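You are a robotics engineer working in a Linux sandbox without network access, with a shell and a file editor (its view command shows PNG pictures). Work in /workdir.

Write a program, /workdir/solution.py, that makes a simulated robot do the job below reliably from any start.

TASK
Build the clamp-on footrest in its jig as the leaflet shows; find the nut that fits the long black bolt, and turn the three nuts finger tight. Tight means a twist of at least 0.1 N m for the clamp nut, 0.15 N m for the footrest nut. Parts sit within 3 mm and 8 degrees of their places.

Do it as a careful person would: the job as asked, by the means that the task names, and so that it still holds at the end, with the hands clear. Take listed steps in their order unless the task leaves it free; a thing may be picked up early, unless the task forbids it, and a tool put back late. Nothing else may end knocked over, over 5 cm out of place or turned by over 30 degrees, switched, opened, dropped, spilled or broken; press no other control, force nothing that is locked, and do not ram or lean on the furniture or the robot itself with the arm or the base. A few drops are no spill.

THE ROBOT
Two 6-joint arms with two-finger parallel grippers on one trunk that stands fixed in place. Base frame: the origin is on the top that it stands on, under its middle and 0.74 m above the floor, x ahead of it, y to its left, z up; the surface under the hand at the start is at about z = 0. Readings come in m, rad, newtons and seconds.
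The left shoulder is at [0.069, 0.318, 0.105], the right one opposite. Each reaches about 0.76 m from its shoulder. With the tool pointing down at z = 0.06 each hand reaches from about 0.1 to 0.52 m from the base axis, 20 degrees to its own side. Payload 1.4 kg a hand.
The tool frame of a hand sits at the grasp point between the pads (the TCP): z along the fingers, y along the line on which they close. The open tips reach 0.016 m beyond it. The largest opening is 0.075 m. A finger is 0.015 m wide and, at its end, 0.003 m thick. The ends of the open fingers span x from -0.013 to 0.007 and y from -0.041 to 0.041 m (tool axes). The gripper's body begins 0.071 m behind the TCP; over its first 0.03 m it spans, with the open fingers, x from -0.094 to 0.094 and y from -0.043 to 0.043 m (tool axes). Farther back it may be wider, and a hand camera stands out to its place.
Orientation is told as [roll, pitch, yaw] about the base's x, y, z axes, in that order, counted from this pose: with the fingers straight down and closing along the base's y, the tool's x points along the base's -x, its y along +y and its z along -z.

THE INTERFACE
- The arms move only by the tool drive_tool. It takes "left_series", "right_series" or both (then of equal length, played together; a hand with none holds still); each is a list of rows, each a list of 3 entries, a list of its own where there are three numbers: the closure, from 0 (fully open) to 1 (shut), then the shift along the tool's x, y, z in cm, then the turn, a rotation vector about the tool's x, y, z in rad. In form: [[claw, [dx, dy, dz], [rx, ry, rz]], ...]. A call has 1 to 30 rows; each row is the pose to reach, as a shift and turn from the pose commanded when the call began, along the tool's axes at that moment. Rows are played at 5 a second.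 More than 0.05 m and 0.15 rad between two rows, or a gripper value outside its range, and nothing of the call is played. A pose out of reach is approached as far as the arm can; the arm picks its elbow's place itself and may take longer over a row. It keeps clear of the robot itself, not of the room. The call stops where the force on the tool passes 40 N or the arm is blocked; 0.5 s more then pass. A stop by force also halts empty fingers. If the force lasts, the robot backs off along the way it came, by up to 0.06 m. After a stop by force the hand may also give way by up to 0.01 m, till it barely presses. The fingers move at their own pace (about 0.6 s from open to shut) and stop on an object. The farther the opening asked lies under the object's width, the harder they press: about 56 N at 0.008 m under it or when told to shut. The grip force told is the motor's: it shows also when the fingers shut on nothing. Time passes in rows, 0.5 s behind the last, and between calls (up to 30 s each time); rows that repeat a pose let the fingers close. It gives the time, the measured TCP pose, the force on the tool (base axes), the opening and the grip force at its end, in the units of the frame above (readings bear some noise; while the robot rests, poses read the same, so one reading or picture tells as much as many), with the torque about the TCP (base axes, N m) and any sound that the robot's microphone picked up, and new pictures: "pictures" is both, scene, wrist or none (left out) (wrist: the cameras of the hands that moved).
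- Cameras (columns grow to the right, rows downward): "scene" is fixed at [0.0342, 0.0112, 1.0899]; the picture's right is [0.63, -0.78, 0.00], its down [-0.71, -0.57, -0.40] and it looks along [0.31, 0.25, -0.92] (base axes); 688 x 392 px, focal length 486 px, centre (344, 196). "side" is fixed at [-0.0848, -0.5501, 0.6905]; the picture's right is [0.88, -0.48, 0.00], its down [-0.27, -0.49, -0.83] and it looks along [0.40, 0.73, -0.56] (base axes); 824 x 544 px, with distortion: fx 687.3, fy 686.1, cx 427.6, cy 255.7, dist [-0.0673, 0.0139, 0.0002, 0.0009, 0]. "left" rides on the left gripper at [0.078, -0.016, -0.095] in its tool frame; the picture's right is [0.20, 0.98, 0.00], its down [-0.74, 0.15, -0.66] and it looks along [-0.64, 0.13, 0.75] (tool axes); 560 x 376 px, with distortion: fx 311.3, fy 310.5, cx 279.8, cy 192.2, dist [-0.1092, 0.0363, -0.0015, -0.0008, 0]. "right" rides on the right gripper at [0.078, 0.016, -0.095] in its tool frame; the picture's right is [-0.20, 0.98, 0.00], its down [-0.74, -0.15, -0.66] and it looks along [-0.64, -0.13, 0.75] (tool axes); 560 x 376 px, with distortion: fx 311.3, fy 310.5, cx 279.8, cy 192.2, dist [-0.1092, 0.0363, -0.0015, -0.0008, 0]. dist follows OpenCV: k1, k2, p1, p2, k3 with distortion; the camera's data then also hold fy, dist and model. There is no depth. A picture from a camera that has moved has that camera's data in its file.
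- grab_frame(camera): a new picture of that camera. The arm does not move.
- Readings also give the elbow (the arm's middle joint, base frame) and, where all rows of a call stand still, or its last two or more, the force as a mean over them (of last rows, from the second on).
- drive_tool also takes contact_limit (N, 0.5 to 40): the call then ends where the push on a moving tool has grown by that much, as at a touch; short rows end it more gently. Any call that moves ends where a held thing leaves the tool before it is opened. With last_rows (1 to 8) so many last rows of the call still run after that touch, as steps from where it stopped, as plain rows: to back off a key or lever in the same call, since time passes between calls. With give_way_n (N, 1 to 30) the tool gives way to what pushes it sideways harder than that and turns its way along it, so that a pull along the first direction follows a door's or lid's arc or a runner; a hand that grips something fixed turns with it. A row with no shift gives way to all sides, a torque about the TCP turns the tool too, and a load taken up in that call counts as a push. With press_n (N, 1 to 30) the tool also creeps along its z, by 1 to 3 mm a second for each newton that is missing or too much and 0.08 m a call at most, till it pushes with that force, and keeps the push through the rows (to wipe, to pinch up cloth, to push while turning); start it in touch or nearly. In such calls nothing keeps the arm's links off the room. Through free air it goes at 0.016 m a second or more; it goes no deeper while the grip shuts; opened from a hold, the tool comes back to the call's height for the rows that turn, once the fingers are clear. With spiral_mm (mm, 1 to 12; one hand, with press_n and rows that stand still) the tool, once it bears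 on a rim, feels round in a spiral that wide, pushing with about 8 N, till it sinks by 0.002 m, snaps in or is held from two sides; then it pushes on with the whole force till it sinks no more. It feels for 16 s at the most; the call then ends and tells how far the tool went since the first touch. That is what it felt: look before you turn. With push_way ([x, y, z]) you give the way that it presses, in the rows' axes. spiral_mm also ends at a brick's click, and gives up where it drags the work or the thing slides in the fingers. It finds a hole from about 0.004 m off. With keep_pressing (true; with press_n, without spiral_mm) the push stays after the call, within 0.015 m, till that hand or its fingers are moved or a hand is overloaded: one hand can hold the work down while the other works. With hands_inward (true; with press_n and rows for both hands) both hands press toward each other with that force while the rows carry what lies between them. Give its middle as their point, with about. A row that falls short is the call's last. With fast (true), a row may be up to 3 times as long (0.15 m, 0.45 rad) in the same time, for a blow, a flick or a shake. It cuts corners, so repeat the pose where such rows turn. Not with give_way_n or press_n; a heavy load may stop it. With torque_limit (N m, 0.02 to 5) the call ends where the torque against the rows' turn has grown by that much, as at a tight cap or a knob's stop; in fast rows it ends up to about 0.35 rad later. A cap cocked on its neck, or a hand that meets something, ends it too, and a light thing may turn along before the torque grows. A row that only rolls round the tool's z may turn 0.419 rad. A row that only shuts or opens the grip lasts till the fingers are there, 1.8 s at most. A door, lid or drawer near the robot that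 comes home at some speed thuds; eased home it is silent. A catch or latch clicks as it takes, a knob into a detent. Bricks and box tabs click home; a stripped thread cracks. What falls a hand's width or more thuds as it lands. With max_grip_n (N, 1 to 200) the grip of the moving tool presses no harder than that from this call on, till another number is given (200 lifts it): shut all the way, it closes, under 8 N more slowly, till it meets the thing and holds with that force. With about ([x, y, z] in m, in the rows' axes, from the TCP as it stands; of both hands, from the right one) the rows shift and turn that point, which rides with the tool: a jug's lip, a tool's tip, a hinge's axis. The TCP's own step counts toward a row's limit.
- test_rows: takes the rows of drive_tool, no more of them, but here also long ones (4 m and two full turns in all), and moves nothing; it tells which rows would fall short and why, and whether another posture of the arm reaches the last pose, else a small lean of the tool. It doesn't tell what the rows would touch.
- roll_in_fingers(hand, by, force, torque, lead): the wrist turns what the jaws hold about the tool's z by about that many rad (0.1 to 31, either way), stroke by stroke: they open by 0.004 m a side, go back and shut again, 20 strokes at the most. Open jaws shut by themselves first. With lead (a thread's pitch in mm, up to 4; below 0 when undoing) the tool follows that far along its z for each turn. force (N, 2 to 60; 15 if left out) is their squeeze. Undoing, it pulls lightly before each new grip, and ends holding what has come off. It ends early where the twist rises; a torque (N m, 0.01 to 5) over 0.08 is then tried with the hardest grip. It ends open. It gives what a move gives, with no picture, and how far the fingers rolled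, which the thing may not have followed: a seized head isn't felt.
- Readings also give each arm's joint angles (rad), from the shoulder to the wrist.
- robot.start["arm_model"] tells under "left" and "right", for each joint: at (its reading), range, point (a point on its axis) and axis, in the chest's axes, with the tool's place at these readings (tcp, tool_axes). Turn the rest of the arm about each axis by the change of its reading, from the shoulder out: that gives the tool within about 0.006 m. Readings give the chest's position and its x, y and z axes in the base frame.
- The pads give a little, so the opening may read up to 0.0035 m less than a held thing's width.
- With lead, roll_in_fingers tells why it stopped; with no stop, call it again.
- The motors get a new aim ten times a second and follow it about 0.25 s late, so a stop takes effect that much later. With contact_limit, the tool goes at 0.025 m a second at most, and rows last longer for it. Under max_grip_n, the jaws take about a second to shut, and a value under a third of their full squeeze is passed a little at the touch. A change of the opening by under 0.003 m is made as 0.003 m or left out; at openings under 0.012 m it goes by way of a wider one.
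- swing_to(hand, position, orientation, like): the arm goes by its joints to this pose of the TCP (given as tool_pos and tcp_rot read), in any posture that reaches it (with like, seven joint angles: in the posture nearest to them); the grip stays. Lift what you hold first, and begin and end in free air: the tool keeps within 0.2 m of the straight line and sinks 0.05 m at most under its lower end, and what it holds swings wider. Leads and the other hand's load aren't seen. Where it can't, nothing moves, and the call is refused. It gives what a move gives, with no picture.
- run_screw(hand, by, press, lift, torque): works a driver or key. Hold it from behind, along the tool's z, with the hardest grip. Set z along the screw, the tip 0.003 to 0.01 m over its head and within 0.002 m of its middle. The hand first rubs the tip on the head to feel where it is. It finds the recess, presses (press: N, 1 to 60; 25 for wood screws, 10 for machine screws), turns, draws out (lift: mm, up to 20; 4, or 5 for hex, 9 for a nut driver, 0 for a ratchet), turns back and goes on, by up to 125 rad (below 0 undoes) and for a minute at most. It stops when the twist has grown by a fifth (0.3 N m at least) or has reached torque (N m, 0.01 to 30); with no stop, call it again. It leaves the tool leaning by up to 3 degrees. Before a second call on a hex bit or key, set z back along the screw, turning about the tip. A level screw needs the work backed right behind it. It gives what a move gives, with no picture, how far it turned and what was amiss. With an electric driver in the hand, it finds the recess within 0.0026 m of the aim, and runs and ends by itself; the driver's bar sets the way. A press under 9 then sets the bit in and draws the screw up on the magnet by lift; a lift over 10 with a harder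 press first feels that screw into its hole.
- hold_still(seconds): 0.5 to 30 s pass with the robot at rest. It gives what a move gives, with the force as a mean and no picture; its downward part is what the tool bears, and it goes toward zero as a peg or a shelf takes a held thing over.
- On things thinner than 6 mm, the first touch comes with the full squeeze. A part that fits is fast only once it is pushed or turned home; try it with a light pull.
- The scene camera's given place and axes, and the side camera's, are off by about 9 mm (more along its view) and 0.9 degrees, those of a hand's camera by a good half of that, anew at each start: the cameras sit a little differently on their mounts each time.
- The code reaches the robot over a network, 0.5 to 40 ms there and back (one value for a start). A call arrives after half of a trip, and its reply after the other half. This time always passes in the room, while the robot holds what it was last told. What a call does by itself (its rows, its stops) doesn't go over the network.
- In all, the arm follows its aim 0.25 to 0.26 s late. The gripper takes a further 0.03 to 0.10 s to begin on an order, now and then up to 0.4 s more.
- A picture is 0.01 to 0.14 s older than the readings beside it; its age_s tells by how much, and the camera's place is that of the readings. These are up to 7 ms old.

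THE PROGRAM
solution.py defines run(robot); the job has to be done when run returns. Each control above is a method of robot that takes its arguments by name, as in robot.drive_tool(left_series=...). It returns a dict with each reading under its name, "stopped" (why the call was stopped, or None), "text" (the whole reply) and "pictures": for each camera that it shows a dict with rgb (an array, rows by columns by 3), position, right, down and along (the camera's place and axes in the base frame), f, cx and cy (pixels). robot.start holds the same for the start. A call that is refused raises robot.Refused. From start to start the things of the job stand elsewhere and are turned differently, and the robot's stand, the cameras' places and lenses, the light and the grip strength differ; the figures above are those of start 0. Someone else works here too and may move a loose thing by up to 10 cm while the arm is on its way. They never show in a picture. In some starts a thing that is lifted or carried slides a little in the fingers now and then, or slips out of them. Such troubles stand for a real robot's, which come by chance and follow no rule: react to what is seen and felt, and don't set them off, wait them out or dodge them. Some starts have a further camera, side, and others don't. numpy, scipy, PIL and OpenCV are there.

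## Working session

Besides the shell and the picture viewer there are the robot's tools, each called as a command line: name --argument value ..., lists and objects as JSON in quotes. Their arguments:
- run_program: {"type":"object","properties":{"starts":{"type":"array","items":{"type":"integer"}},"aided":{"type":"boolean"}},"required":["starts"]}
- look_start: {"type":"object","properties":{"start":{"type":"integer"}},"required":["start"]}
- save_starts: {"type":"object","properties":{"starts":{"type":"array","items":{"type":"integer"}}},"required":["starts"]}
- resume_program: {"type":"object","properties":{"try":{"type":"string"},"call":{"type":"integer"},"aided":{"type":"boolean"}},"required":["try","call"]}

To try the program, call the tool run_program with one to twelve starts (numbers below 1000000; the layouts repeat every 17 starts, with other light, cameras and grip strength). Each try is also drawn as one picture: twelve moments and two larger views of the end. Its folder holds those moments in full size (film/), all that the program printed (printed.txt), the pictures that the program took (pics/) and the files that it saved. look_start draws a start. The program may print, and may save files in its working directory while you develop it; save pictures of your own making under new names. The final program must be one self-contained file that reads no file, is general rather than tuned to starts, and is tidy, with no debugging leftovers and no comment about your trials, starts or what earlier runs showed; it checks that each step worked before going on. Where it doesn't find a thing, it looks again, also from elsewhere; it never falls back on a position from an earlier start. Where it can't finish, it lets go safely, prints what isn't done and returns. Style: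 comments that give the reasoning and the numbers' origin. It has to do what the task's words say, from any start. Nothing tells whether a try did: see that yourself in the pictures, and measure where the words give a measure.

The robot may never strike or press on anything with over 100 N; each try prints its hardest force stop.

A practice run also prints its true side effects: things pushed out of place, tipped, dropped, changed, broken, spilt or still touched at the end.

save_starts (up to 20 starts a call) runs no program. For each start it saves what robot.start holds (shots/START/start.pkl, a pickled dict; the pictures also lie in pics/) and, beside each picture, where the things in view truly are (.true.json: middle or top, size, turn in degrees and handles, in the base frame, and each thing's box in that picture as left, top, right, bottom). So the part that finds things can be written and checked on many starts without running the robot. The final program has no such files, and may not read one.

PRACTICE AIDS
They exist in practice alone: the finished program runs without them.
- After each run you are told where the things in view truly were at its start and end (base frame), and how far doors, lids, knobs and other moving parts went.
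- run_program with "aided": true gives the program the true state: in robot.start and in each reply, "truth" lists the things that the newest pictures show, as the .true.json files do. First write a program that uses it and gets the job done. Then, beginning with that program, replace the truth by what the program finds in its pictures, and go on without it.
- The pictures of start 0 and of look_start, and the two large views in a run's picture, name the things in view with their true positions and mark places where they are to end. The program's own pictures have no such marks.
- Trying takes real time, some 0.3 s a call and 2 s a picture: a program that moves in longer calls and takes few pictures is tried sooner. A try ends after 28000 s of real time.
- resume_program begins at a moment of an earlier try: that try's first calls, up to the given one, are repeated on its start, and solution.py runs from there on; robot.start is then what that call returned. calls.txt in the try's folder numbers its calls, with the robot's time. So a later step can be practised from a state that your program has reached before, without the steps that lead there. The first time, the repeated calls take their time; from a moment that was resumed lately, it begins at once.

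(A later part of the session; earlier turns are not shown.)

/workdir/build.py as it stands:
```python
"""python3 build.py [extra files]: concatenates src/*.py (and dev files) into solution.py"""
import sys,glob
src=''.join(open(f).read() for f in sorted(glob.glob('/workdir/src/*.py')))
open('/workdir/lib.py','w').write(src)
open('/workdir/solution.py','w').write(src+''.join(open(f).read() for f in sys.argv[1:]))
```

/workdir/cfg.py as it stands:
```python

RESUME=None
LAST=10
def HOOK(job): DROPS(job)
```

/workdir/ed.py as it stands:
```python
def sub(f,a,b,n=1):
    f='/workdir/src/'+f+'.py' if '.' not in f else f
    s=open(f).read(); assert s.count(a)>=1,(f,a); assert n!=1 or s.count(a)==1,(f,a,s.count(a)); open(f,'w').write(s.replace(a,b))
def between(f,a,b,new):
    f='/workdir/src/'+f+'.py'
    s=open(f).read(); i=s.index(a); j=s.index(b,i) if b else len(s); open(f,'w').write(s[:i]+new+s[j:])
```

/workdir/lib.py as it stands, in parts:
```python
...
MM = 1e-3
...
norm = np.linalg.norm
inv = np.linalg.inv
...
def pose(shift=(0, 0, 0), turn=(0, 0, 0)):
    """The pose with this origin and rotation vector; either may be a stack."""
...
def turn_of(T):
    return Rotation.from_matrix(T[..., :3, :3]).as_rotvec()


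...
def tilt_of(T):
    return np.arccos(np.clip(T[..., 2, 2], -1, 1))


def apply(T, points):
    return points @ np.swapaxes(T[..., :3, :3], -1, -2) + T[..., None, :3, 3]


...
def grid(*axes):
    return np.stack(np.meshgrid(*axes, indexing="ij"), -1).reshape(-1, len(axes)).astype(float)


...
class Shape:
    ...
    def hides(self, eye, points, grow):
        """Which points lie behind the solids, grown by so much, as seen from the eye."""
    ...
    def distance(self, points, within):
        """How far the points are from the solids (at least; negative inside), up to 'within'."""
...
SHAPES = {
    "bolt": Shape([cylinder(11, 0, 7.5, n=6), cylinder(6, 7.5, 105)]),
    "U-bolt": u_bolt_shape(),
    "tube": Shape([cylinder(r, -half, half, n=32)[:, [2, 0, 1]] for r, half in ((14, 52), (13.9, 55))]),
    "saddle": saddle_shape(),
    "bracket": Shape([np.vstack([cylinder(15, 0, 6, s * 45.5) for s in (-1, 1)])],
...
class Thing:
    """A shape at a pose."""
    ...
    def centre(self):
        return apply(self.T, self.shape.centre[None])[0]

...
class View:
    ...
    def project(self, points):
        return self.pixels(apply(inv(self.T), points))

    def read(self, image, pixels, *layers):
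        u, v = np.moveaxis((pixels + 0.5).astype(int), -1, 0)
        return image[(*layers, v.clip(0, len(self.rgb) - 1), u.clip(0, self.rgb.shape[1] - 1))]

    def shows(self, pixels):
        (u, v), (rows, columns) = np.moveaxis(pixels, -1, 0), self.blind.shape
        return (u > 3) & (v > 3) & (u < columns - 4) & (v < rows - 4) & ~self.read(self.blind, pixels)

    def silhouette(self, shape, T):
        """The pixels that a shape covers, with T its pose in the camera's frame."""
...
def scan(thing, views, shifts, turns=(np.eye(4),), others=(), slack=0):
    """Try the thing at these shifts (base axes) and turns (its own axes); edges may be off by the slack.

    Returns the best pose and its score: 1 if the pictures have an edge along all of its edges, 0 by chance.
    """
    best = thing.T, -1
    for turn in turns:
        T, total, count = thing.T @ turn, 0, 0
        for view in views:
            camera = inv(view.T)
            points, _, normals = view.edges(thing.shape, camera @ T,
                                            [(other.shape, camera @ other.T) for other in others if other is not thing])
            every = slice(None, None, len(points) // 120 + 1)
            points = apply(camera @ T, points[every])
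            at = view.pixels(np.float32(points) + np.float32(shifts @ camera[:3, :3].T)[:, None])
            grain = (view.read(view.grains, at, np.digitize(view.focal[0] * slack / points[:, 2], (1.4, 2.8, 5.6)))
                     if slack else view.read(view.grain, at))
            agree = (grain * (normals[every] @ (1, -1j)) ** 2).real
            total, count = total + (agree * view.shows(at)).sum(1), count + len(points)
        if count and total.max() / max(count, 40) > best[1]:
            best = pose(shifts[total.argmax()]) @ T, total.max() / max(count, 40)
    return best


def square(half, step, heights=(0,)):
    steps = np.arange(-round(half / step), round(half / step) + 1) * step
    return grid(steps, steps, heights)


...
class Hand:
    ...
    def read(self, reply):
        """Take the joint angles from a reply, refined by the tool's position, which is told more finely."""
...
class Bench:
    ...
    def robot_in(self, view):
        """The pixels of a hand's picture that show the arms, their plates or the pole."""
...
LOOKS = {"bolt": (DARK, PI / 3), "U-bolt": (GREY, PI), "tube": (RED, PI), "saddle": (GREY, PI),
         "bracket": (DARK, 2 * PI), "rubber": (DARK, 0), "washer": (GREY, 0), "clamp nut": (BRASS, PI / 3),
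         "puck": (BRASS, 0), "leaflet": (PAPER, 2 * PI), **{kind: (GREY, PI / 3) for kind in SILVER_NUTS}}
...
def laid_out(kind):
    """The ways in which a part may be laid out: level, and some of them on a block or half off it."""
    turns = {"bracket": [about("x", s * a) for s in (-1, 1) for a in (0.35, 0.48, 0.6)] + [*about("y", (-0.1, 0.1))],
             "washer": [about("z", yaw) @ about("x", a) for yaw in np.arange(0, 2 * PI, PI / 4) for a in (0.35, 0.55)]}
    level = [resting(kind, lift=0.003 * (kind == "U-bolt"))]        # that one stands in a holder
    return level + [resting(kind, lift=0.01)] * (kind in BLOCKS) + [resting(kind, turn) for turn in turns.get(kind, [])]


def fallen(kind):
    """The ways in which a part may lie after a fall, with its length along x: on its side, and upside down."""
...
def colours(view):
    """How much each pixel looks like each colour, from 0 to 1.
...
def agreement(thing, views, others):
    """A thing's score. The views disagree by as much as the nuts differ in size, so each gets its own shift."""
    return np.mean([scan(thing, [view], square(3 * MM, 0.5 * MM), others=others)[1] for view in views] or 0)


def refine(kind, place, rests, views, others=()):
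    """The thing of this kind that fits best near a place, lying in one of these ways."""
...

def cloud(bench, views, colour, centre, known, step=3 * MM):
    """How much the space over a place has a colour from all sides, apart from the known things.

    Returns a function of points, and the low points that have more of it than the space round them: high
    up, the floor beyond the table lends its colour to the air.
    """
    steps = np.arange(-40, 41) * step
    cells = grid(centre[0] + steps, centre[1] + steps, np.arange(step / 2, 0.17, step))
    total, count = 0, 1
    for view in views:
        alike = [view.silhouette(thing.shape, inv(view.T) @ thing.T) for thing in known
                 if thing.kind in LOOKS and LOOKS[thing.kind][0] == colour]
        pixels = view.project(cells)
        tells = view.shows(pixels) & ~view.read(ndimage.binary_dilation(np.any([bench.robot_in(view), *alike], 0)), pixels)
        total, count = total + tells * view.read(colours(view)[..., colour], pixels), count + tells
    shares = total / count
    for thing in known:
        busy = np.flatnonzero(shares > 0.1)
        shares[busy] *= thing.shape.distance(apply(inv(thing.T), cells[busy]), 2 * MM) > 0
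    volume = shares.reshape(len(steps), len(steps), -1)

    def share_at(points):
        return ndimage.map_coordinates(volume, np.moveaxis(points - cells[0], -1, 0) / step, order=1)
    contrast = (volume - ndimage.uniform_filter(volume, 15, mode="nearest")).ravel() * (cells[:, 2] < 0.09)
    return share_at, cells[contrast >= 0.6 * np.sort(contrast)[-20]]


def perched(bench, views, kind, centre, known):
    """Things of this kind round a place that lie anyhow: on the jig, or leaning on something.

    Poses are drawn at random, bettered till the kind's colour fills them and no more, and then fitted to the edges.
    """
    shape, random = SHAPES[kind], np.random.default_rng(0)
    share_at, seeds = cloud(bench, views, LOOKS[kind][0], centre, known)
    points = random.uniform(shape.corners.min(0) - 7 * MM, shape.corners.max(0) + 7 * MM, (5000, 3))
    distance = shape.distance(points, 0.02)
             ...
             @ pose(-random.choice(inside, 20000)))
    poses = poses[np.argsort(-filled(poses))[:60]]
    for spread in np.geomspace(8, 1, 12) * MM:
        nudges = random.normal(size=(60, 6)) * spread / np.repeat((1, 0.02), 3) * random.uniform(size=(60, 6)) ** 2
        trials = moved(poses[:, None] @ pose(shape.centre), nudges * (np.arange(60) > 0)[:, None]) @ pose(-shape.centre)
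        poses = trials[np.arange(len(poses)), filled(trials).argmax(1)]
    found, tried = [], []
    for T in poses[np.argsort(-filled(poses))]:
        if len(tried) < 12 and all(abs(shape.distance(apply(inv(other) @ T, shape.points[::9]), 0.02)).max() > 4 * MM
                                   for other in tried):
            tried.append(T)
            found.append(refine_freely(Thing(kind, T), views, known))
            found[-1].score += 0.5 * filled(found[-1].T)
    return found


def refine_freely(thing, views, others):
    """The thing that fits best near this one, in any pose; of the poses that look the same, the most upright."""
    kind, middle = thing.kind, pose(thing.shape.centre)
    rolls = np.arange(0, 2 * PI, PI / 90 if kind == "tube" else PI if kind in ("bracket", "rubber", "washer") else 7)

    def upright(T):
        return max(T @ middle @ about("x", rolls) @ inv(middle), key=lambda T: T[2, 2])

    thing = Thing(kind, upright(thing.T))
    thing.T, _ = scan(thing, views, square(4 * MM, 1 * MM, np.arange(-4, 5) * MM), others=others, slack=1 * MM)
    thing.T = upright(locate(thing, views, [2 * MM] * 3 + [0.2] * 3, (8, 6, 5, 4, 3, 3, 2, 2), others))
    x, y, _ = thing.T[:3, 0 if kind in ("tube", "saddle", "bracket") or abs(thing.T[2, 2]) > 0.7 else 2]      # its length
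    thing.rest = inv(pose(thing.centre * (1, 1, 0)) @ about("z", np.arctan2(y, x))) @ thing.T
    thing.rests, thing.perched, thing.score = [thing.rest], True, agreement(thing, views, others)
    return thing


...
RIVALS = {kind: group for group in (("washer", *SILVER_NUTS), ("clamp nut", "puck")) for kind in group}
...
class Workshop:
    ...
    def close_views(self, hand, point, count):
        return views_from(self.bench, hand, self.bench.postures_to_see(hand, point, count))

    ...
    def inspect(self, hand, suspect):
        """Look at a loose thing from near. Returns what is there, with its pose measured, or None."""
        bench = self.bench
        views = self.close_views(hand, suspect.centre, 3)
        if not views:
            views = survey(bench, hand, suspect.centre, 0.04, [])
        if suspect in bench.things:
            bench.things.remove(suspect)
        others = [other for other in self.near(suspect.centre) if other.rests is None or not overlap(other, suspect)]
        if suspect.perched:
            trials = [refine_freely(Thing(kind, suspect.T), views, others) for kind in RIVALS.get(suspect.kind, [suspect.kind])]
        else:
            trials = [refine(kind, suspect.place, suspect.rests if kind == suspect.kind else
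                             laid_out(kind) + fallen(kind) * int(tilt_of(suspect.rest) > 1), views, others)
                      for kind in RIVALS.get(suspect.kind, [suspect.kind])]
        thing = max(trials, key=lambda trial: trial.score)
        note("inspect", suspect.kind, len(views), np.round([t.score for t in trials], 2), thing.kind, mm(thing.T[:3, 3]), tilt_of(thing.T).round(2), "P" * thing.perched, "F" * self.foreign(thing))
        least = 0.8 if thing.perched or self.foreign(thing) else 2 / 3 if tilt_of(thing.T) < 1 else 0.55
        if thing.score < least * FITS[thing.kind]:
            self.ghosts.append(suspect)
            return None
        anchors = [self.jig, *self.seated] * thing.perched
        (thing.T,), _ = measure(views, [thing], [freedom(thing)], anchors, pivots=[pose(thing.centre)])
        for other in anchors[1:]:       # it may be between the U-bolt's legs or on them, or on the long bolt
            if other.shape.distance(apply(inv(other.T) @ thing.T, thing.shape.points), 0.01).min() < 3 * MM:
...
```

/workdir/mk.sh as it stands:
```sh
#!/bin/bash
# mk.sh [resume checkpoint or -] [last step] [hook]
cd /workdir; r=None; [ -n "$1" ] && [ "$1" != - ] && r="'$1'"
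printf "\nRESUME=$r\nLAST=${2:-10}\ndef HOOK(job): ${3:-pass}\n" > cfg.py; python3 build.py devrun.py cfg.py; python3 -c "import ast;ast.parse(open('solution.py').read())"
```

View /workdir/v/a.png

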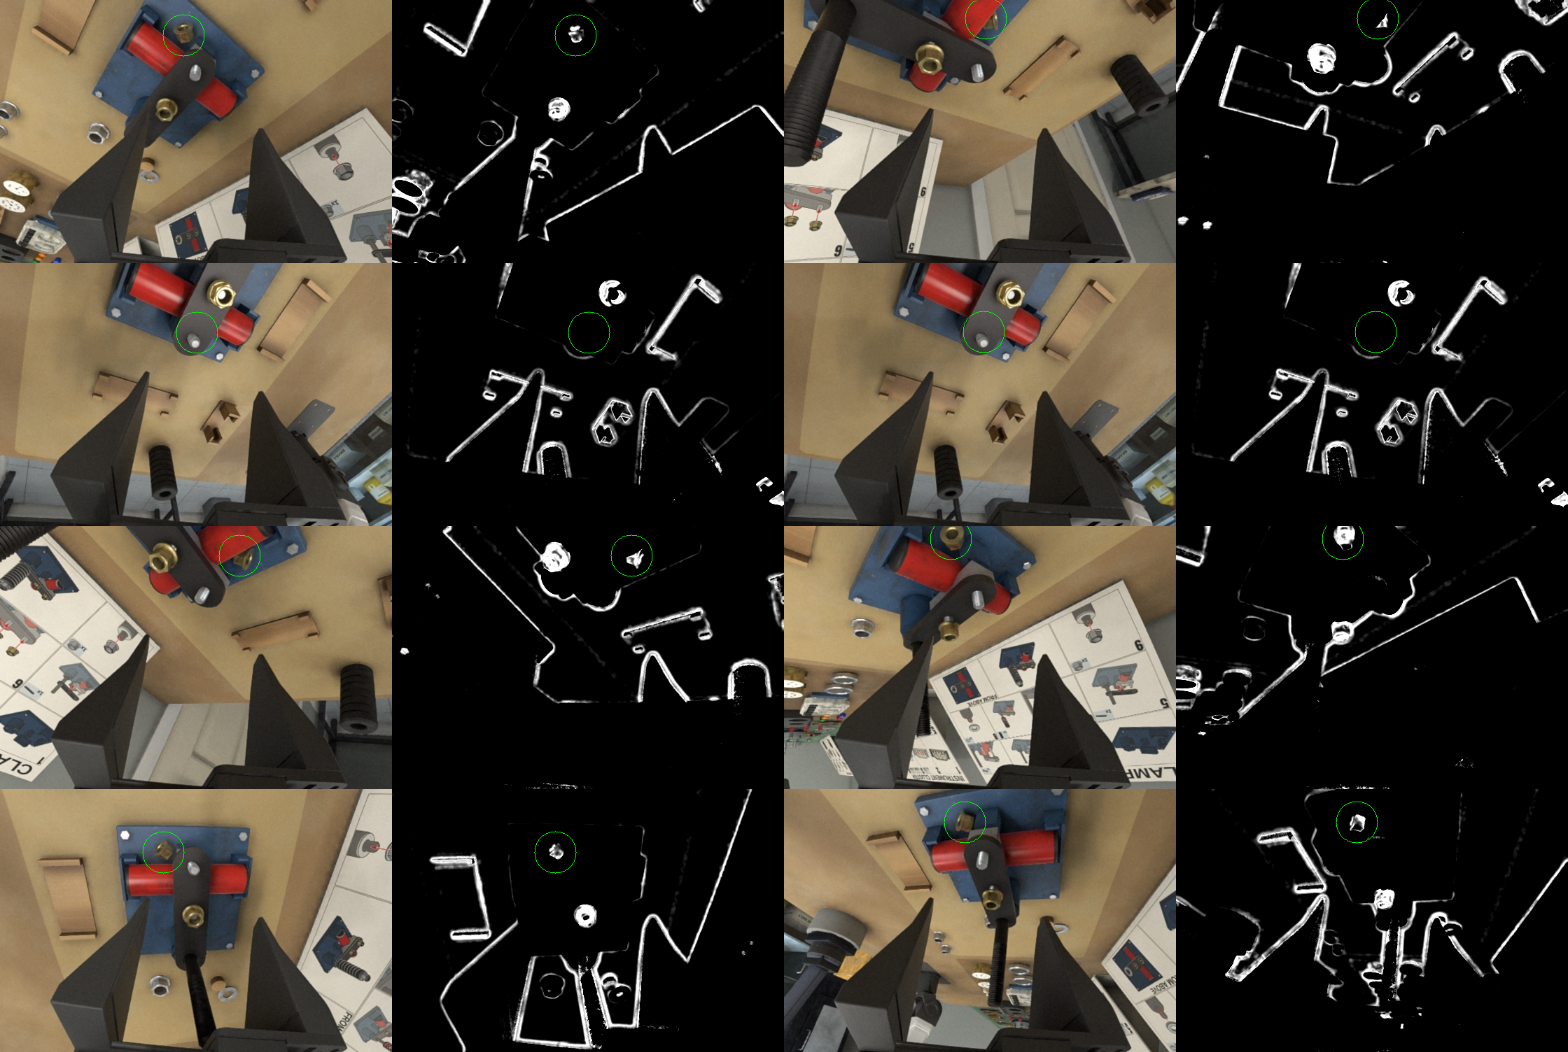

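```bash
cd /workdir; cat > e.py <<'E'
from ed import *
between('h_find','def cloud(','def perched(','''def cloud(bench, views, colour, centre, known, step=3 * MM):
    """How much the space over a place has a colour from all sides, apart from the known things.

    Returns a function of points, and the near and low points that have more of it than the space round
    them: high up, the floor beyond the table lends its colour to the air.
    """
    steps = np.arange(-44, 45) * step
    cells = grid(centre[0] + steps, centre[1] + steps, np.arange(step / 2, 0.17, step))
    tells, has = [], []
    for view in views:
        alike = [view.silhouette(thing.shape, inv(view.T) @ thing.T) for thing in known
                 if thing.kind in LOOKS and LOOKS[thing.kind][0] == colour]
        pixels = view.project(cells)
        tells.append(view.shows(pixels) & ~view.read(ndimage.binary_dilation(np.any([bench.robot_in(view), *alike], 0)), pixels))
        has.append(view.read(colours(view)[..., colour], pixels))
    tells, has = np.array(tells), np.array(has)
    busy = np.flatnonzero((tells * has).sum(0) > 1.2)
    for thing, (told, view) in itertools.product(known, zip(tells, views)):
        back = inv(thing.T)
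        told[busy] &= ~thing.shape.hides(apply(back, view.T[None, :3, 3])[0], apply(back, cells[busy]), 0)
    volume = ((tells * has).sum(0) / (tells.sum(0) + 1)).reshape(len(steps), len(steps), -1)

    def share_at(points):
        return ndimage.map_coordinates(volume, np.moveaxis(points - cells[0], -1, 0) / step, order=1)

    contrast = (volume - ndimage.uniform_filter(volume, 15, mode="nearest")).ravel()
    contrast *= (cells[:, 2] < 0.09) & (norm((cells - centre)[:, :2], axis=1) < 0.08)
    return share_at, cells[contrast >= 0.6 * np.sort(contrast)[-20]]


''')
sub('h_find','''        if len(tried) < 12 and all(abs(shape.distance(apply(inv(other) @ T, shape.points[::9]), 0.02)).max() > 4 * MM
                                   for other in tried):
''','''        apart = [abs(shape.distance(apply(inv(other) @ T, shape.points[::9]), 0.02)).max() for other in tried]
        if len(tried) < 20 and min(apart, default=1) > 0.1 * shape.radius:
''')
E
python3 e.py; python3 build.py; python3 t49.py "[('031_start143','U-bolt',178,5,(-115,149)),('031_start144','U-bolt',175,6,(0,29)),('031_start140','tube',240,6,(0,27)),('031_start147','clamp nut',800,8,(0,46)),('031_start146','bracket',376,7,(-50,-27))]"
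```

```text
143 U-bolt 4s true tilt 14 [('0.78', '0.58', '[-0.1,1.6,-1.2]', 13), ('0.77', '0.57', '[-0.1,1.6,-1.1]', 14), ('0.56', '0.37', '[-0.9,0.1,7.2]', 14), ('0.51', '0.37', '[-0.5,-1.5,-8.3]', 0)]
144 U-bolt 4s true tilt 78 [('0.86', '0.60', '[-0.3,-0.2,0.4]', 78), ('0.86', '0.60', '[-0.3,-0.2,0.4]', 78), ('0.69', '0.55', '[17.9,-10.7,-25.5]', 106), ('0.68', '0.54', '[-16.3,2.2,-10.0]', 77)]
140 tube 4s true tilt 34 [('1.09', '0.84', '[-0.3,0.6,-0.0]', 12), ('1.09', '0.84', '[-0.3,0.6,-0.0]', 12), ('1.07', '0.82', '[-0.3,0.6,-0.0]', 12), ('0.99', '0.75', '[-0.7,0.6,-1.7]', 9)]
147 clamp nut 6s true tilt 103 [('0.44', '0.26', '[0.3,2.4,4.0]', 79), ('0.32', '0.13', '[0.7,0.8,-0.2]', 97), ('0.23', '0.03', '[1.0,0.8,0.9]', 89), ('0.22', '0.01', '[1.4,0.8,-0.8]', 5)]
146 bracket 6s true tilt 24 [('1.05', '0.80', '[-0.0,0.1,0.2]', 23), ('1.05', '0.80', '[-0.0,0.1,0.2]', 23), ('1.04', '0.79', '[-0.0,0.1,0.2]', 23), ('1.04', '0.80', '[-0.0,0.1,0.2]', 23)]
```

```bash
cd /workdir; cat > e.py <<'E'
from ed import *
sub('h_find','''    thing.T, _ = scan(thing, views, square(4 * MM, 1 * MM, np.arange(-4, 5) * MM), others=others, slack=1 * MM)
''','''    turns = [np.eye(4)]
    if "nut" in kind:       # its colour tells nothing of how it lies
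        turns += [middle @ pose(turn=turn_of(inv(thing.T) @ rest)) @ inv(middle) for rest in laid_out(kind) + fallen(kind)]
    thing.T, _ = scan(thing, views, square(4 * MM, 1 * MM, np.arange(-4, 5) * MM), turns, others, 1 * MM * (len(turns) == 1))
''')
sub('h_find','''min(apart, default=1) > 0.1 * shape.radius:''','''min(apart, default=1) > 4 * MM:''')
sub('h_find','''len(tried) < 20''','''len(tried) < 12''')
E
python3 e.py; python3 build.py; python3 t49.py "[('031_start147','clamp nut',800,8,(0,46)),('031_start147','clamp nut',800,6,(0,46)),('031_start147','clamp nut',810,8,(0,46))]"
```

```text
147 clamp nut 6s true tilt 103 [('0.36', '0.17', '[0.7,1.0,0.1]', 99), ('0.36', '0.17', '[0.6,0.9,0.1]', 99), ('0.36', '0.17', '[0.7,1.0,0.1]', 99), ('0.36', '0.17', '[0.6,0.9,0.1]', 99)]
147 clamp nut 6s true tilt 103 [('0.24', '0.05', '[1.1,0.8,-0.6]', 104), ('0.24', '0.05', '[0.8,1.0,-0.3]', 100), ('0.24', '0.05', '[0.9,1.0,-0.3]', 100), ('0.24', '0.05', '[0.9,1.0,-0.3]', 100)]
147 clamp nut 6s true tilt 103 [('0.17', '-0.00', '[0.0,1.0,-0.0]', 100), ('0.17', '-0.01', '[0.0,1.0,-0.0]', 100), ('0.17', '-0.01', '[0.0,1.0,-0.0]', 100), ('0.17', '-0.01', '[0.0,1.0,-0.0]', 100)]
```

View /workdir/v/p147.png

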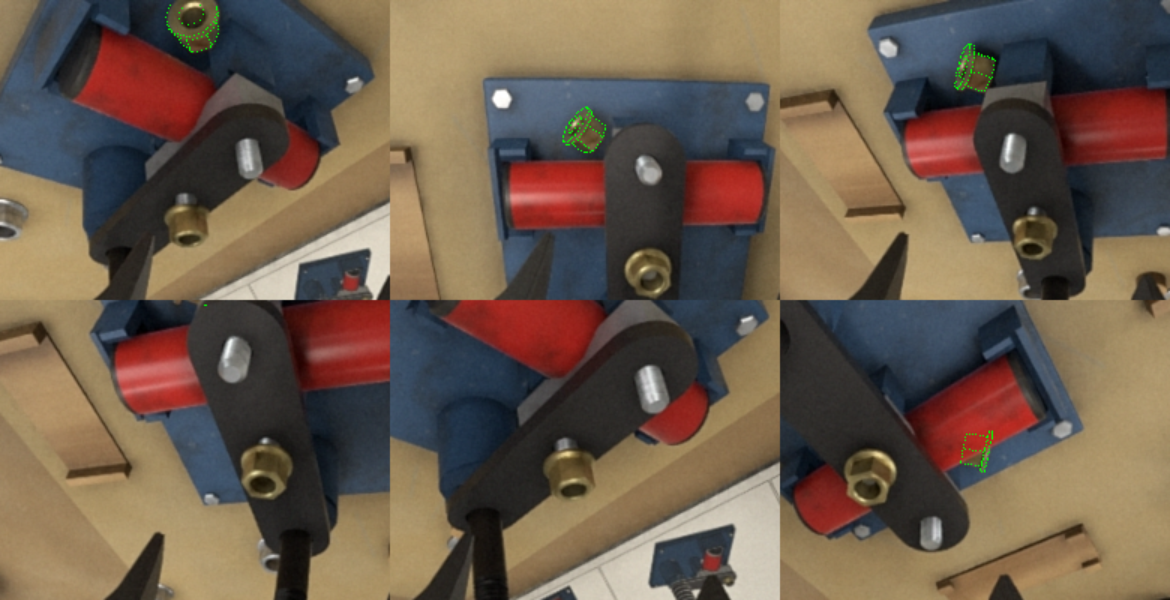

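```bash
cd /workdir; cat > e.py <<'E'
from ed import *
sub('h_find','''    return np.mean([scan(thing, [view], square(3 * MM, 0.5 * MM), others=others)[1] for view in views] or 0)
''','''    scores = [scan(thing, [view], square(3 * MM, 0.5 * MM), others=others)[1] for view in views]
    shown = [score for score in scores if score > -1]
    return sum(shown) / max(len(shown), min(len(views), 2), 1)
''')
sub('d_view','''    Returns the best pose and its score: 1 if the pictures have an edge along all of its edges, 0 by chance.
''','''    Returns the best pose and its score: 1 if the pictures have an edge along all of its edges, 0 by chance,
    and -1 if it is hidden.
''')
E
python3 e.py; python3 build.py; python3 t49.py "[('031_start147','clamp nut',800,8,(0,46)),('031_start147','clamp nut',800,6,(0,46)),('031_start147','clamp nut',810,8,(0,46)),('031_start144','U-bolt',175,6,(0,29))]"; df -h /workdir | tail -1; du -sh runs
```

```text
147 clamp nut 6s true tilt 103 [('0.75', '0.56', '[0.7,1.0,0.1]', 99), ('0.74', '0.56', '[0.6,0.9,0.1]', 99), ('0.74', '0.56', '[0.7,1.0,0.1]', 99), ('0.74', '0.56', '[0.6,0.9,0.1]', 99)]
147 clamp nut 5s true tilt 103 [('0.76', '0.58', '[1.1,0.8,-0.6]', 104), ('0.76', '0.58', '[0.8,1.0,-0.3]', 100), ('0.76', '0.58', '[0.9,1.0,-0.3]', 100), ('0.76', '0.58', '[0.9,1.0,-0.3]', 100)]
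147 clamp nut 6s true tilt 103 [('0.77', '0.59', '[0.0,1.0,-0.0]', 100), ('0.77', '0.59', '[0.0,1.0,-0.0]', 100), ('0.77', '0.59', '[0.0,1.0,-0.0]', 100), ('0.76', '0.59', '[0.0,1.0,-0.0]', 100)]
144 U-bolt 3s true tilt 78 [('0.86', '0.60', '[-0.3,-0.2,0.4]', 78), ('0.86', '0.60', '[-0.3,-0.2,0.4]', 78), ('0.69', '0.55', '[17.9,-10.7,-25.5]', 106), ('0.68', '0.54', '[-16.3,2.2,-10.0]', 77)]
/dev/vda        252G   23G   59G  28% /
21G	runs
```

```bash
cd /workdir; cat > e.py <<'E'
from ed import *
sub('j_work','''        views = self.close_views(hand, suspect.centre, 3)
''','''        views = self.close_views(hand, suspect.centre, 5 if suspect.perched else 3)
''')
sub('j_work','''        if suspect.perched:
            trials = [refine_freely(Thing(kind, suspect.T), views, others) for kind in RIVALS.get(suspect.kind, [suspect.kind])]
        else:
            trials = [refine(kind, suspect.place, suspect.rests if kind == suspect.kind else
                             laid_out(kind) + fallen(kind) * int(tilt_of(suspect.rest) > 1), views, others)
                      for kind in RIVALS.get(suspect.kind, [suspect.kind])]
        thing = max(trials, key=lambda trial: trial.score)
''','''
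        def trial(kind):
            if suspect.perched:
                return refine_freely(Thing(kind, suspect.T @ pose(suspect.shape.centre - SHAPES[kind].centre)), views, others)
            rests = laid_out(kind) + fallen(kind) * int(tilt_of(suspect.rest) > 1)
            return refine(kind, suspect.place, suspect.rests if kind == suspect.kind else rests, views, others)

        trials = [trial(kind) for kind in RIVALS.get(suspect.kind, [suspect.kind])]
        thing = max(trials, key=lambda thing: thing.score)
''')
E
python3 e.py; ./mk.sh - 10 "DROPS(job)"
```

```text
(no output)
```

run_program --starts '[137,140,142,143,144,147,150]' --aided true

```text
start 137: the program ran to its end; ended at 238 s after 98 calls; force stops 0; side effects: none; picture: runs/032_start137/film.png
truly, at the start (base frame, m): clamp u-bolt middle [0.233, 0.585, 0.033], turned -90.0 degrees; long black footrest bolt middle [0.11, 0.542, 0.053], turned -129.0 degrees; crash bar tube middle [0.45, 0.552, 0.014], turned -168.0 degrees; clamp saddle middle [0.327, 0.663, 0.007], turned -71.0 degrees; footrest bracket middle [0.233, 0.436, 0.013], turned -88.0 degrees; footrest rubber middle [0.407, 0.654, 0.036], turned 130.0 degrees; footrest washer middle [0.456, 0.351, 0.002], turned -81.0 degrees; clamp nut middle [0.355, 0.2, 0.006], turned 100.0 degrees; clamp nut middle [0.186, 0.241, 0.006], turned 103.0 degrees; footrest nut middle [0.151, 0.398, 0.007], turned -30.0 degrees; leaflet middle [0.607, -0.155, 0.133], turned -90.0 degrees; friction plate middle [0.408, -0.535, 0.012], turned -90.0 degrees; warning bulb middle [0.223, -0.066, 0.016], turned -90.0 degrees; large bezel middle [0.343, 0.015, 0.007], turned -90.0 degrees; speedometer middle [0.25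, 0.01, 0.013], turned -90.0 degrees; oversize nut middle [0.313, 0.305, 0.008], turned -50.0 degrees
truly, at the end (base frame, m): clamp u-bolt middle [0.233, 0.585, 0.033], turned -90.0 degrees; long black footrest bolt middle [0.11, 0.542, 0.053], turned -129.0 degrees; crash bar tube middle [0.45, 0.552, 0.014], turned -168.0 degrees; clamp saddle middle [0.327, 0.663, 0.007], turned -71.0 degrees; footrest bracket middle [0.233, 0.436, 0.013], turned -88.0 degrees; footrest rubber middle [0.407, 0.654, 0.036], turned 130.0 degrees; footrest washer middle [0.456, 0.351, 0.002], turned -81.0 degrees; clamp nut middle [0.355, 0.2, 0.006], turned 100.0 degrees; clamp nut middle [0.186, 0.241, 0.006], turned 103.0 degrees; footrest nut middle [0.151, 0.398, 0.007], turned -30.0 degrees; friction plate middle [0.275, -0.535, 0.012], turned -90.0 degrees; friction plate middle [0.408, -0.535, 0.012], turned -90.0 degrees; lifter plate middle [0.138, -0.646, 0.013], turned -90.0 degrees; oversize nut middle [0.313, 0.305, 0.008], turned -50.0 degrees; undersize nut middle [0.313, 0.245, 0.007], turned -70.0 degrees; friction plate middle [0.141, -0.757, 0.012], turned -90.0 degrees
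truly, parts that move: light switch rocker turns from -7 (shut) to 7 (open) degrees: 7 at the start, 7 to 7 on the way, 7 at the end
                                   ~~~~~~~~^^^^^^^^^^^^^^^^
  File "/workdir/dev.py", line 58, in save
    with open(name+'.ck','wb') as f: _P(f).dump((job,robot.n))
                                     ~~~~~~~~~~^^^^^^^^^^^^^^^
_pickle.PicklingError: Can't pickle <class '<run_path>.Chart'>: import of module '<run_path>' failed

start 140: the program ran to its end; ended at 270 s after 103 calls; force stops 0; side effects: none; picture: runs/032_start140/film.png
truly, at the start (base frame, m): clamp u-bolt middle [0.233, 0.285, 0.033], turned -90.0 degrees; long black footrest bolt middle [0.363, 0.369, 0.053], turned -113.0 degrees; crash bar tube middle [0.13, 0.135, 0.014], turned 4.0 degrees; clamp saddle middle [0.433, 0.28, 0.007], turned 56.0 degrees; footrest bracket middle [0.231, 0.159, 0.012], turned -84.0 degrees; footrest rubber middle [0.471, 0.101, 0.036], turned 73.0 degrees; footrest washer middle [0.466, 0.011, 0.002], turned -81.0 degrees; clamp nut middle [0.329, -0.124, 0.006], turned -173.0 degrees; clamp nut middle [0.149, -0.02, 0.006], turned 33.0 degrees; footrest nut middle [0.257, -0.051, 0.007], turned -105.0 degrees; large bezel middle [0.343, -0.285, 0.007], turned -90.0 degrees; small bezel middle [0.338, -0.203, 0.007], turned -90.0 degrees; speedometer middle [0.25, -0.29, 0.013], turned -90.0 degrees; fuel gauge middle [0.25, -0.211, 0.013], turned -90.0 degrees; warning bulb middle [0.223, -0.366, 0.016], turned -90.0 degrees; warning bulb middle [0.223, -0.408, 0.016], turned -90.0 degrees
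truly, at the end (base frame, m): clamp u-bolt middle [0.233, 0.285, 0.033], turned -90.0 degrees; long black footrest bolt middle [0.363, 0.369, 0.053], turned -113.0 degrees; crash bar tube middle [0.13, 0.135, 0.014], turned 4.0 degrees; clamp saddle middle [0.433, 0.28, 0.007], turned 56.0 degrees; footrest bracket middle [0.231, 0.159, 0.012], turned -84.0 degrees; footrest rubber middle [0.471, 0.101, 0.036], turned 73.0 degrees; footrest washer middle [0.466, 0.011, 0.002], turned -81.0 degrees; clamp nut middle [0.329, -0.124, 0.006], turned -173.0 degrees; clamp nut middle [0.149, -0.02, 0.006], turned 33.0 degrees; footrest nut middle [0.257, -0.051, 0.007], turned -105.0 degrees; warning bulb middle [0.223, -0.45, 0.016], turned -90.0 degrees; warning bulb middle [0.223, -0.408, 0.016], turned -90.0 degrees; warning bulb middle [0.223, -0.366, 0.016], turned -90.0 degrees; speedometer middle [0.25, -0.29, 0.013], turned -90.0 degrees; large bezel middle [0.343, -0.285, 0.007], turned -90.0 degrees; fuel gauge middle [0.25, -0.211, 0.013], turned -90.0 degrees
                                   ~~~~~~~~^^^^^^^^^^^^^^^^
  File "/workdir/dev.py", line 58, in save
    with open(name+'.ck','wb') as f: _P(f).dump((job,robot.n))
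                                     ~~~~~~~~~~^^^^^^^^^^^^^^^
_pickle.PicklingError: Can't pickle <class '<run_path>.Chart'>: import of module '<run_path>' failed

start 142: the program ran to its end; ended at 264 s after 99 calls; force stops 0; side effects: none; picture: runs/032_start142/film.png
truly, at the start (base frame, m): clamp u-bolt middle [0.233, 0.285, 0.033], turned -90.0 degrees; long black footrest bolt middle [0.24, 0.382, 0.053], turned -120.0 degrees; crash bar tube middle [0.418, 0.356, 0.014], turned -76.0 degrees; clamp saddle middle [0.141, 0.199, 0.007], turned -100.0 degrees; footrest bracket middle [0.251, 0.161, 0.011], turned -86.0 degrees; footrest rubber middle [0.459, 0.082, 0.036], turned 153.0 degrees; footrest washer middle [0.375, 0.016, 0.002], turned -87.0 degrees; clamp nut middle [0.164, 0.34, 0.006], turned 40.0 degrees; clamp nut middle [0.247, 0.008, 0.006], turned 46.0 degrees; footrest nut middle [0.454, -0.05, 0.007], turned -17.0 degrees; large bezel middle [0.343, -0.285, 0.007], turned -90.0 degrees; small bezel middle [0.338, -0.203, 0.007], turned -90.0 degrees; speedometer middle [0.25, -0.29, 0.013], turned -90.0 degrees; fuel gauge middle [0.25, -0.211, 0.013], turned -90.0 degrees; warning bulb middle [0.223, -0.366, 0.016], turned -90.0 degrees; warning bulb middle [0.223, -0.408, 0.016], turned -90.0 degrees
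truly, at the end (base frame, m): clamp u-bolt middle [0.233, 0.285, 0.033], turned -90.0 degrees; long black footrest bolt middle [0.24, 0.382, 0.053], turned -120.0 degrees; crash bar tube middle [0.418, 0.356, 0.014], turned -76.0 degrees; clamp saddle middle [0.141, 0.199, 0.007], turned -100.0 degrees; footrest bracket middle [0.251, 0.161, 0.011], turned -86.0 degrees; footrest rubber middle [0.459, 0.082, 0.036], turned 153.0 degrees; footrest washer middle [0.375, 0.016, 0.002], turned -87.0 degrees; clamp nut middle [0.164, 0.34, 0.006], turned 40.0 degrees; clamp nut middle [0.247, 0.008, 0.006], turned 46.0 degrees; footrest nut middle [0.454, -0.05, 0.007], turned -17.0 degrees; warning bulb middle [0.223, -0.45, 0.016], turned -90.0 degrees; warning bulb middle [0.223, -0.408, 0.016], turned -90.0 degrees; warning bulb middle [0.223, -0.366, 0.016], turned -90.0 degrees; speedometer middle [0.25, -0.29, 0.013], turned -90.0 degrees; large bezel middle [0.343, -0.285, 0.007], turned -90.0 degrees; fuel gauge middle [0.25, -0.211, 0.013], turned -90.0 degrees
                                   ~~~~~~~~^^^^^^^^^^^^^^^^
  File "/workdir/dev.py", line 58, in save
    with open(name+'.ck','wb') as f: _P(f).dump((job,robot.n))
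                                     ~~~~~~~~~~^^^^^^^^^^^^^^^
_pickle.PicklingError: Can't pickle <class '<run_path>.Chart'>: import of module '<run_path>' failed

start 143: the program ran to its end; ended at 262 s after 99 calls; force stops 0; side effects: none; picture: runs/032_start143/film.png
truly, at the start (base frame, m): clamp u-bolt middle [0.233, 0.585, 0.033], turned -90.0 degrees; long black footrest bolt middle [0.19, 0.564, 0.053], turned -81.0 degrees; crash bar tube middle [0.123, 0.575, 0.014], turned -177.0 degrees; clamp saddle middle [0.15, 0.468, 0.007], turned -82.0 degrees; footrest bracket middle [0.241, 0.318, 0.003], turned -94.0 degrees; footrest rubber middle [0.461, 0.526, 0.036], turned 162.0 degrees; footrest washer middle [0.47, 0.308, 0.002], turned -119.0 degrees; clamp nut middle [0.268, 0.172, 0.006], turned -163.0 degrees; clamp nut middle [0.394, 0.168, 0.006], turned 97.0 degrees; footrest nut middle [0.451, 0.24, 0.007], turned -169.0 degrees; oversize nut middle [0.313, 0.305, 0.008], turned -50.0 degrees; undersize nut middle [0.313, 0.245, 0.007], turned -70.0 degrees; small bezel middle [0.338, 0.097, 0.007], turned -90.0 degrees; leaflet middle [0.607, -0.155, 0.133], turned -90.0 degrees; warning bulb middle [0.223, -0.15, 0.016], turned -90.0 degrees; friction plate middle [0.408, -0.535, 0.012], turned -90.0 degrees
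truly, at the end (base frame, m): clamp u-bolt middle [0.233, 0.585, 0.033], turned -90.0 degrees; long black footrest bolt middle [0.19, 0.564, 0.053], turned -81.0 degrees; crash bar tube middle [0.123, 0.575, 0.014], turned -177.0 degrees; clamp saddle middle [0.15, 0.468, 0.007], turned -82.0 degrees; footrest bracket middle [0.241, 0.318, 0.003], turned -94.0 degrees; footrest rubber middle [0.461, 0.526, 0.036], turned 162.0 degrees; footrest washer middle [0.47, 0.308, 0.002], turned -119.0 degrees; clamp nut middle [0.268, 0.172, 0.006], turned -163.0 degrees; clamp nut middle [0.394, 0.168, 0.006], turned 97.0 degrees; footrest nut middle [0.451, 0.24, 0.007], turned -169.0 degrees; friction plate middle [0.275, -0.535, 0.012], turned -90.0 degrees; friction plate middle [0.142, -0.535, 0.012], turned -90.0 degrees; oversize nut middle [0.313, 0.305, 0.008], turned -50.0 degrees; friction plate middle [0.408, -0.535, 0.012], turned -90.0 degrees; lifter plate middle [0.138, -0.646, 0.013], turned -90.0 degrees; undersize nut middle [0.313, 0.245, 0.007], turned -70.0 degrees
                                   ~~~~~~~~^^^^^^^^^^^^^^^^
  File "/workdir/dev.py", line 58, in save
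    with open(name+'.ck','wb') as f: _P(f).dump((job,robot.n))
                                     ~~~~~~~~~~^^^^^^^^^^^^^^^
_pickle.PicklingError: Can't pickle <class '<run_path>.Chart'>: import of module '<run_path>' failed

start 144: the program ran to its end; ended at 262 s after 100 calls; force stops 0; side effects: none; picture: runs/032_start144/film.png
truly, at the start (base frame, m): clamp u-bolt middle [0.233, 0.285, 0.033], turned -90.0 degrees; long black footrest bolt middle [0.2, 0.35, 0.053], turned -104.0 degrees; crash bar tube middle [0.462, 0.234, 0.014], turned -175.0 degrees; clamp saddle middle [0.323, 0.368, 0.007], turned 6.0 degrees; footrest bracket middle [0.229, 0.13, 0.013], turned -99.0 degrees; footrest rubber middle [0.465, 0.381, 0.036], turned 129.0 degrees; footrest washer middle [0.475, -0.014, 0.002], turned -97.0 degrees; clamp nut middle [0.269, 0.236, 0.006], turned -27.0 degrees; clamp nut middle [0.258, -0.056, 0.006], turned 112.0 degrees; footrest nut middle [0.482, 0.13, 0.007], turned -38.0 degrees; large bezel middle [0.343, -0.285, 0.007], turned -90.0 degrees; small bezel middle [0.338, -0.203, 0.007], turned -90.0 degrees; speedometer middle [0.25, -0.29, 0.013], turned -90.0 degrees; fuel gauge middle [0.25, -0.211, 0.013], turned -90.0 degrees; leaflet middle [0.607, -0.455, 0.133], turned -90.0 degrees; undersize nut middle [0.313, -0.055, 0.007], turned -70.0 degrees
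truly, at the end (base frame, m): clamp u-bolt middle [0.233, 0.285, 0.033], turned -90.0 degrees; long black footrest bolt middle [0.2, 0.35, 0.053], turned -104.0 degrees; crash bar tube middle [0.462, 0.234, 0.014], turned -175.0 degrees; clamp saddle middle [0.323, 0.368, 0.007], turned 6.0 degrees; footrest bracket middle [0.229, 0.13, 0.013], turned -99.0 degrees; footrest rubber middle [0.465, 0.381, 0.036], turned 129.0 degrees; footrest washer middle [0.475, -0.014, 0.002], turned -97.0 degrees; clamp nut middle [0.269, 0.236, 0.006], turned -27.0 degrees; clamp nut middle [0.258, -0.056, 0.006], turned 112.0 degrees; footrest nut middle [0.482, 0.13, 0.007], turned -38.0 degrees; speedometer middle [0.25, -0.29, 0.013], turned -90.0 degrees; large bezel middle [0.343, -0.285, 0.007], turned -90.0 degrees; fuel gauge middle [0.25, -0.211, 0.013], turned -90.0 degrees; small bezel middle [0.338, -0.203, 0.007], turned -90.0 degrees; leaflet middle [0.607, -0.455, 0.133], turned -90.0 degrees; friction plate middle [0.275, -0.835, 0.012], turned -90.0 degrees
                                   ~~~~~~~~^^^^^^^^^^^^^^^^
  File "/workdir/dev.py", line 58, in save
    with open(name+'.ck','wb') as f: _P(f).dump((job,robot.n))
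                                     ~~~~~~~~~~^^^^^^^^^^^^^^^
_pickle.PicklingError: Can't pickle <class '<run_path>.Chart'>: import of module '<run_path>' failed

start 147: the program ran to its end; ended at 274 s after 99 calls; force stops 0; side effects: none; picture: runs/032_start147/film.png
truly, at the start (base frame, m): clamp u-bolt middle [0.233, 0.285, 0.033], turned -90.0 degrees; long black footrest bolt middle [0.19, 0.361, 0.053], turned -107.0 degrees; crash bar tube middle [0.119, 0.081, 0.014], turned -28.0 degrees; clamp saddle middle [0.468, 0.18, 0.007], turned -72.0 degrees; footrest bracket middle [0.242, 0.046, 0.009], turned -76.0 degrees; footrest rubber middle [0.285, 0.376, 0.036], turned 148.0 degrees; footrest washer middle [0.417, -0.033, 0.002], turned -103.0 degrees; clamp nut middle [0.194, 0.201, 0.006], turned -80.0 degrees; clamp nut middle [0.286, -0.14, 0.006], turned -169.0 degrees; footrest nut middle [0.2, -0.052, 0.007], turned -62.0 degrees; large bezel middle [0.343, -0.285, 0.007], turned -90.0 degrees; small bezel middle [0.338, -0.203, 0.007], turned -90.0 degrees; speedometer middle [0.25, -0.29, 0.013], turned -90.0 degrees; fuel gauge middle [0.25, -0.211, 0.013], turned -90.0 degrees; leaflet middle [0.607, -0.455, 0.133], turned -90.0 degrees; undersize nut middle [0.313, -0.055, 0.007], turned -70.0 degrees
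truly, at the end (base frame, m): clamp u-bolt middle [0.233, 0.285, 0.033], turned -90.0 degrees; long black footrest bolt middle [0.19, 0.361, 0.053], turned -107.0 degrees; crash bar tube middle [0.119, 0.081, 0.014], turned -28.0 degrees; clamp saddle middle [0.468, 0.18, 0.007], turned -72.0 degrees; footrest bracket middle [0.242, 0.046, 0.009], turned -76.0 degrees; footrest rubber middle [0.285, 0.376, 0.036], turned 148.0 degrees; footrest washer middle [0.417, -0.033, 0.002], turned -103.0 degrees; clamp nut middle [0.194, 0.201, 0.006], turned -80.0 degrees; clamp nut middle [0.286, -0.14, 0.006], turned -169.0 degrees; footrest nut middle [0.2, -0.052, 0.007], turned -62.0 degrees; speedometer middle [0.25, -0.29, 0.013], turned -90.0 degrees; large bezel middle [0.343, -0.285, 0.007], turned -90.0 degrees; fuel gauge middle [0.25, -0.211, 0.013], turned -90.0 degrees; small bezel middle [0.338, -0.203, 0.007], turned -90.0 degrees; leaflet middle [0.607, -0.455, 0.133], turned -90.0 degrees; friction plate middle [0.275, -0.835, 0.012], turned -90.0 degrees
                                   ~~~~~~~~^^^^^^^^^^^^^^^^
  File "/workdir/dev.py", line 58, in save
    with open(name+'.ck','wb') as f: _P(f).dump((job,robot.n))
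                                     ~~~~~~~~~~^^^^^^^^^^^^^^^
_pickle.PicklingError: Can't pickle <class '<run_path>.Chart'>: import of module '<run_path>' failed

start 150: the program ran to its end; ended at 268 s after 103 calls; force stops 0; side effects: none; picture: runs/032_start150/film.png
truly, at the start (base frame, m): clamp u-bolt middle [0.233, 0.385, 0.033], turned -90.0 degrees; long black footrest bolt middle [0.128, 0.44, 0.053], turned -114.0 degrees; crash bar tube middle [0.279, 0.323, 0.014], turned 96.0 degrees; clamp saddle middle [0.454, 0.169, 0.007], turned 159.0 degrees; footrest bracket middle [0.239, 0.134, 0.008], turned -94.0 degrees; footrest rubber middle [0.333, 0.448, 0.036], turned -110.0 degrees; footrest washer middle [0.382, 0.051, 0.002], turned -86.0 degrees; clamp nut middle [0.115, 0.165, 0.006], turned 88.0 degrees; clamp nut middle [0.314, -0.027, 0.006], turned 33.0 degrees; footrest nut middle [0.448, 0.069, 0.007], turned 66.0 degrees; large bezel middle [0.343, -0.185, 0.007], turned -90.0 degrees; warning bulb middle [0.223, -0.308, 0.016], turned -90.0 degrees; warning bulb middle [0.223, -0.266, 0.016], turned -90.0 degrees; leaflet middle [0.607, -0.355, 0.133], turned -90.0 degrees; speedometer middle [0.25, -0.19, 0.013], turned -90.0 degrees; leaflet middle [0.613, 0.222, 0.133], turned -93.0 degrees
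truly, at the end (base frame, m): clamp u-bolt middle [0.233, 0.385, 0.033], turned -90.0 degrees; long black footrest bolt middle [0.128, 0.44, 0.053], turned -114.0 degrees; crash bar tube middle [0.279, 0.323, 0.014], turned 96.0 degrees; clamp saddle middle [0.454, 0.169, 0.007], turned 159.0 degrees; footrest bracket middle [0.239, 0.134, 0.008], turned -94.0 degrees; footrest rubber middle [0.333, 0.448, 0.036], turned -110.0 degrees; footrest washer middle [0.382, 0.051, 0.002], turned -86.0 degrees; clamp nut middle [0.115, 0.165, 0.006], turned 88.0 degrees; clamp nut middle [0.314, -0.027, 0.006], turned 33.0 degrees; footrest nut middle [0.448, 0.069, 0.007], turned 66.0 degrees; warning bulb middle [0.223, -0.308, 0.016], turned -90.0 degrees; warning bulb middle [0.223, -0.266, 0.016], turned -90.0 degrees; friction plate middle [0.275, -0.735, 0.012], turned -90.0 degrees; speedometer middle [0.25, -0.19, 0.013], turned -90.0 degrees; friction plate middle [0.142, -0.735, 0.012], turned -90.0 degrees; large bezel middle [0.343, -0.185, 0.007], turned -90.0 degrees
truly, parts that move: door lever turns from 0 (shut) to 40 (open) degrees: -0 at the start, -0 to -0 on the way, -0 at the end
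                                   ~~~~~~~~^^^^^^^^^^^^^^^^
  File "/workdir/dev.py", line 58, in save
    with open(name+'.ck','wb') as f: _P(f).dump((job,robot.n))
                                     ~~~~~~~~~~^^^^^^^^^^^^^^^
_pickle.PicklingError: Can't pickle <class '<run_path>.Chart'>: import of module '<run_path>' failed
```

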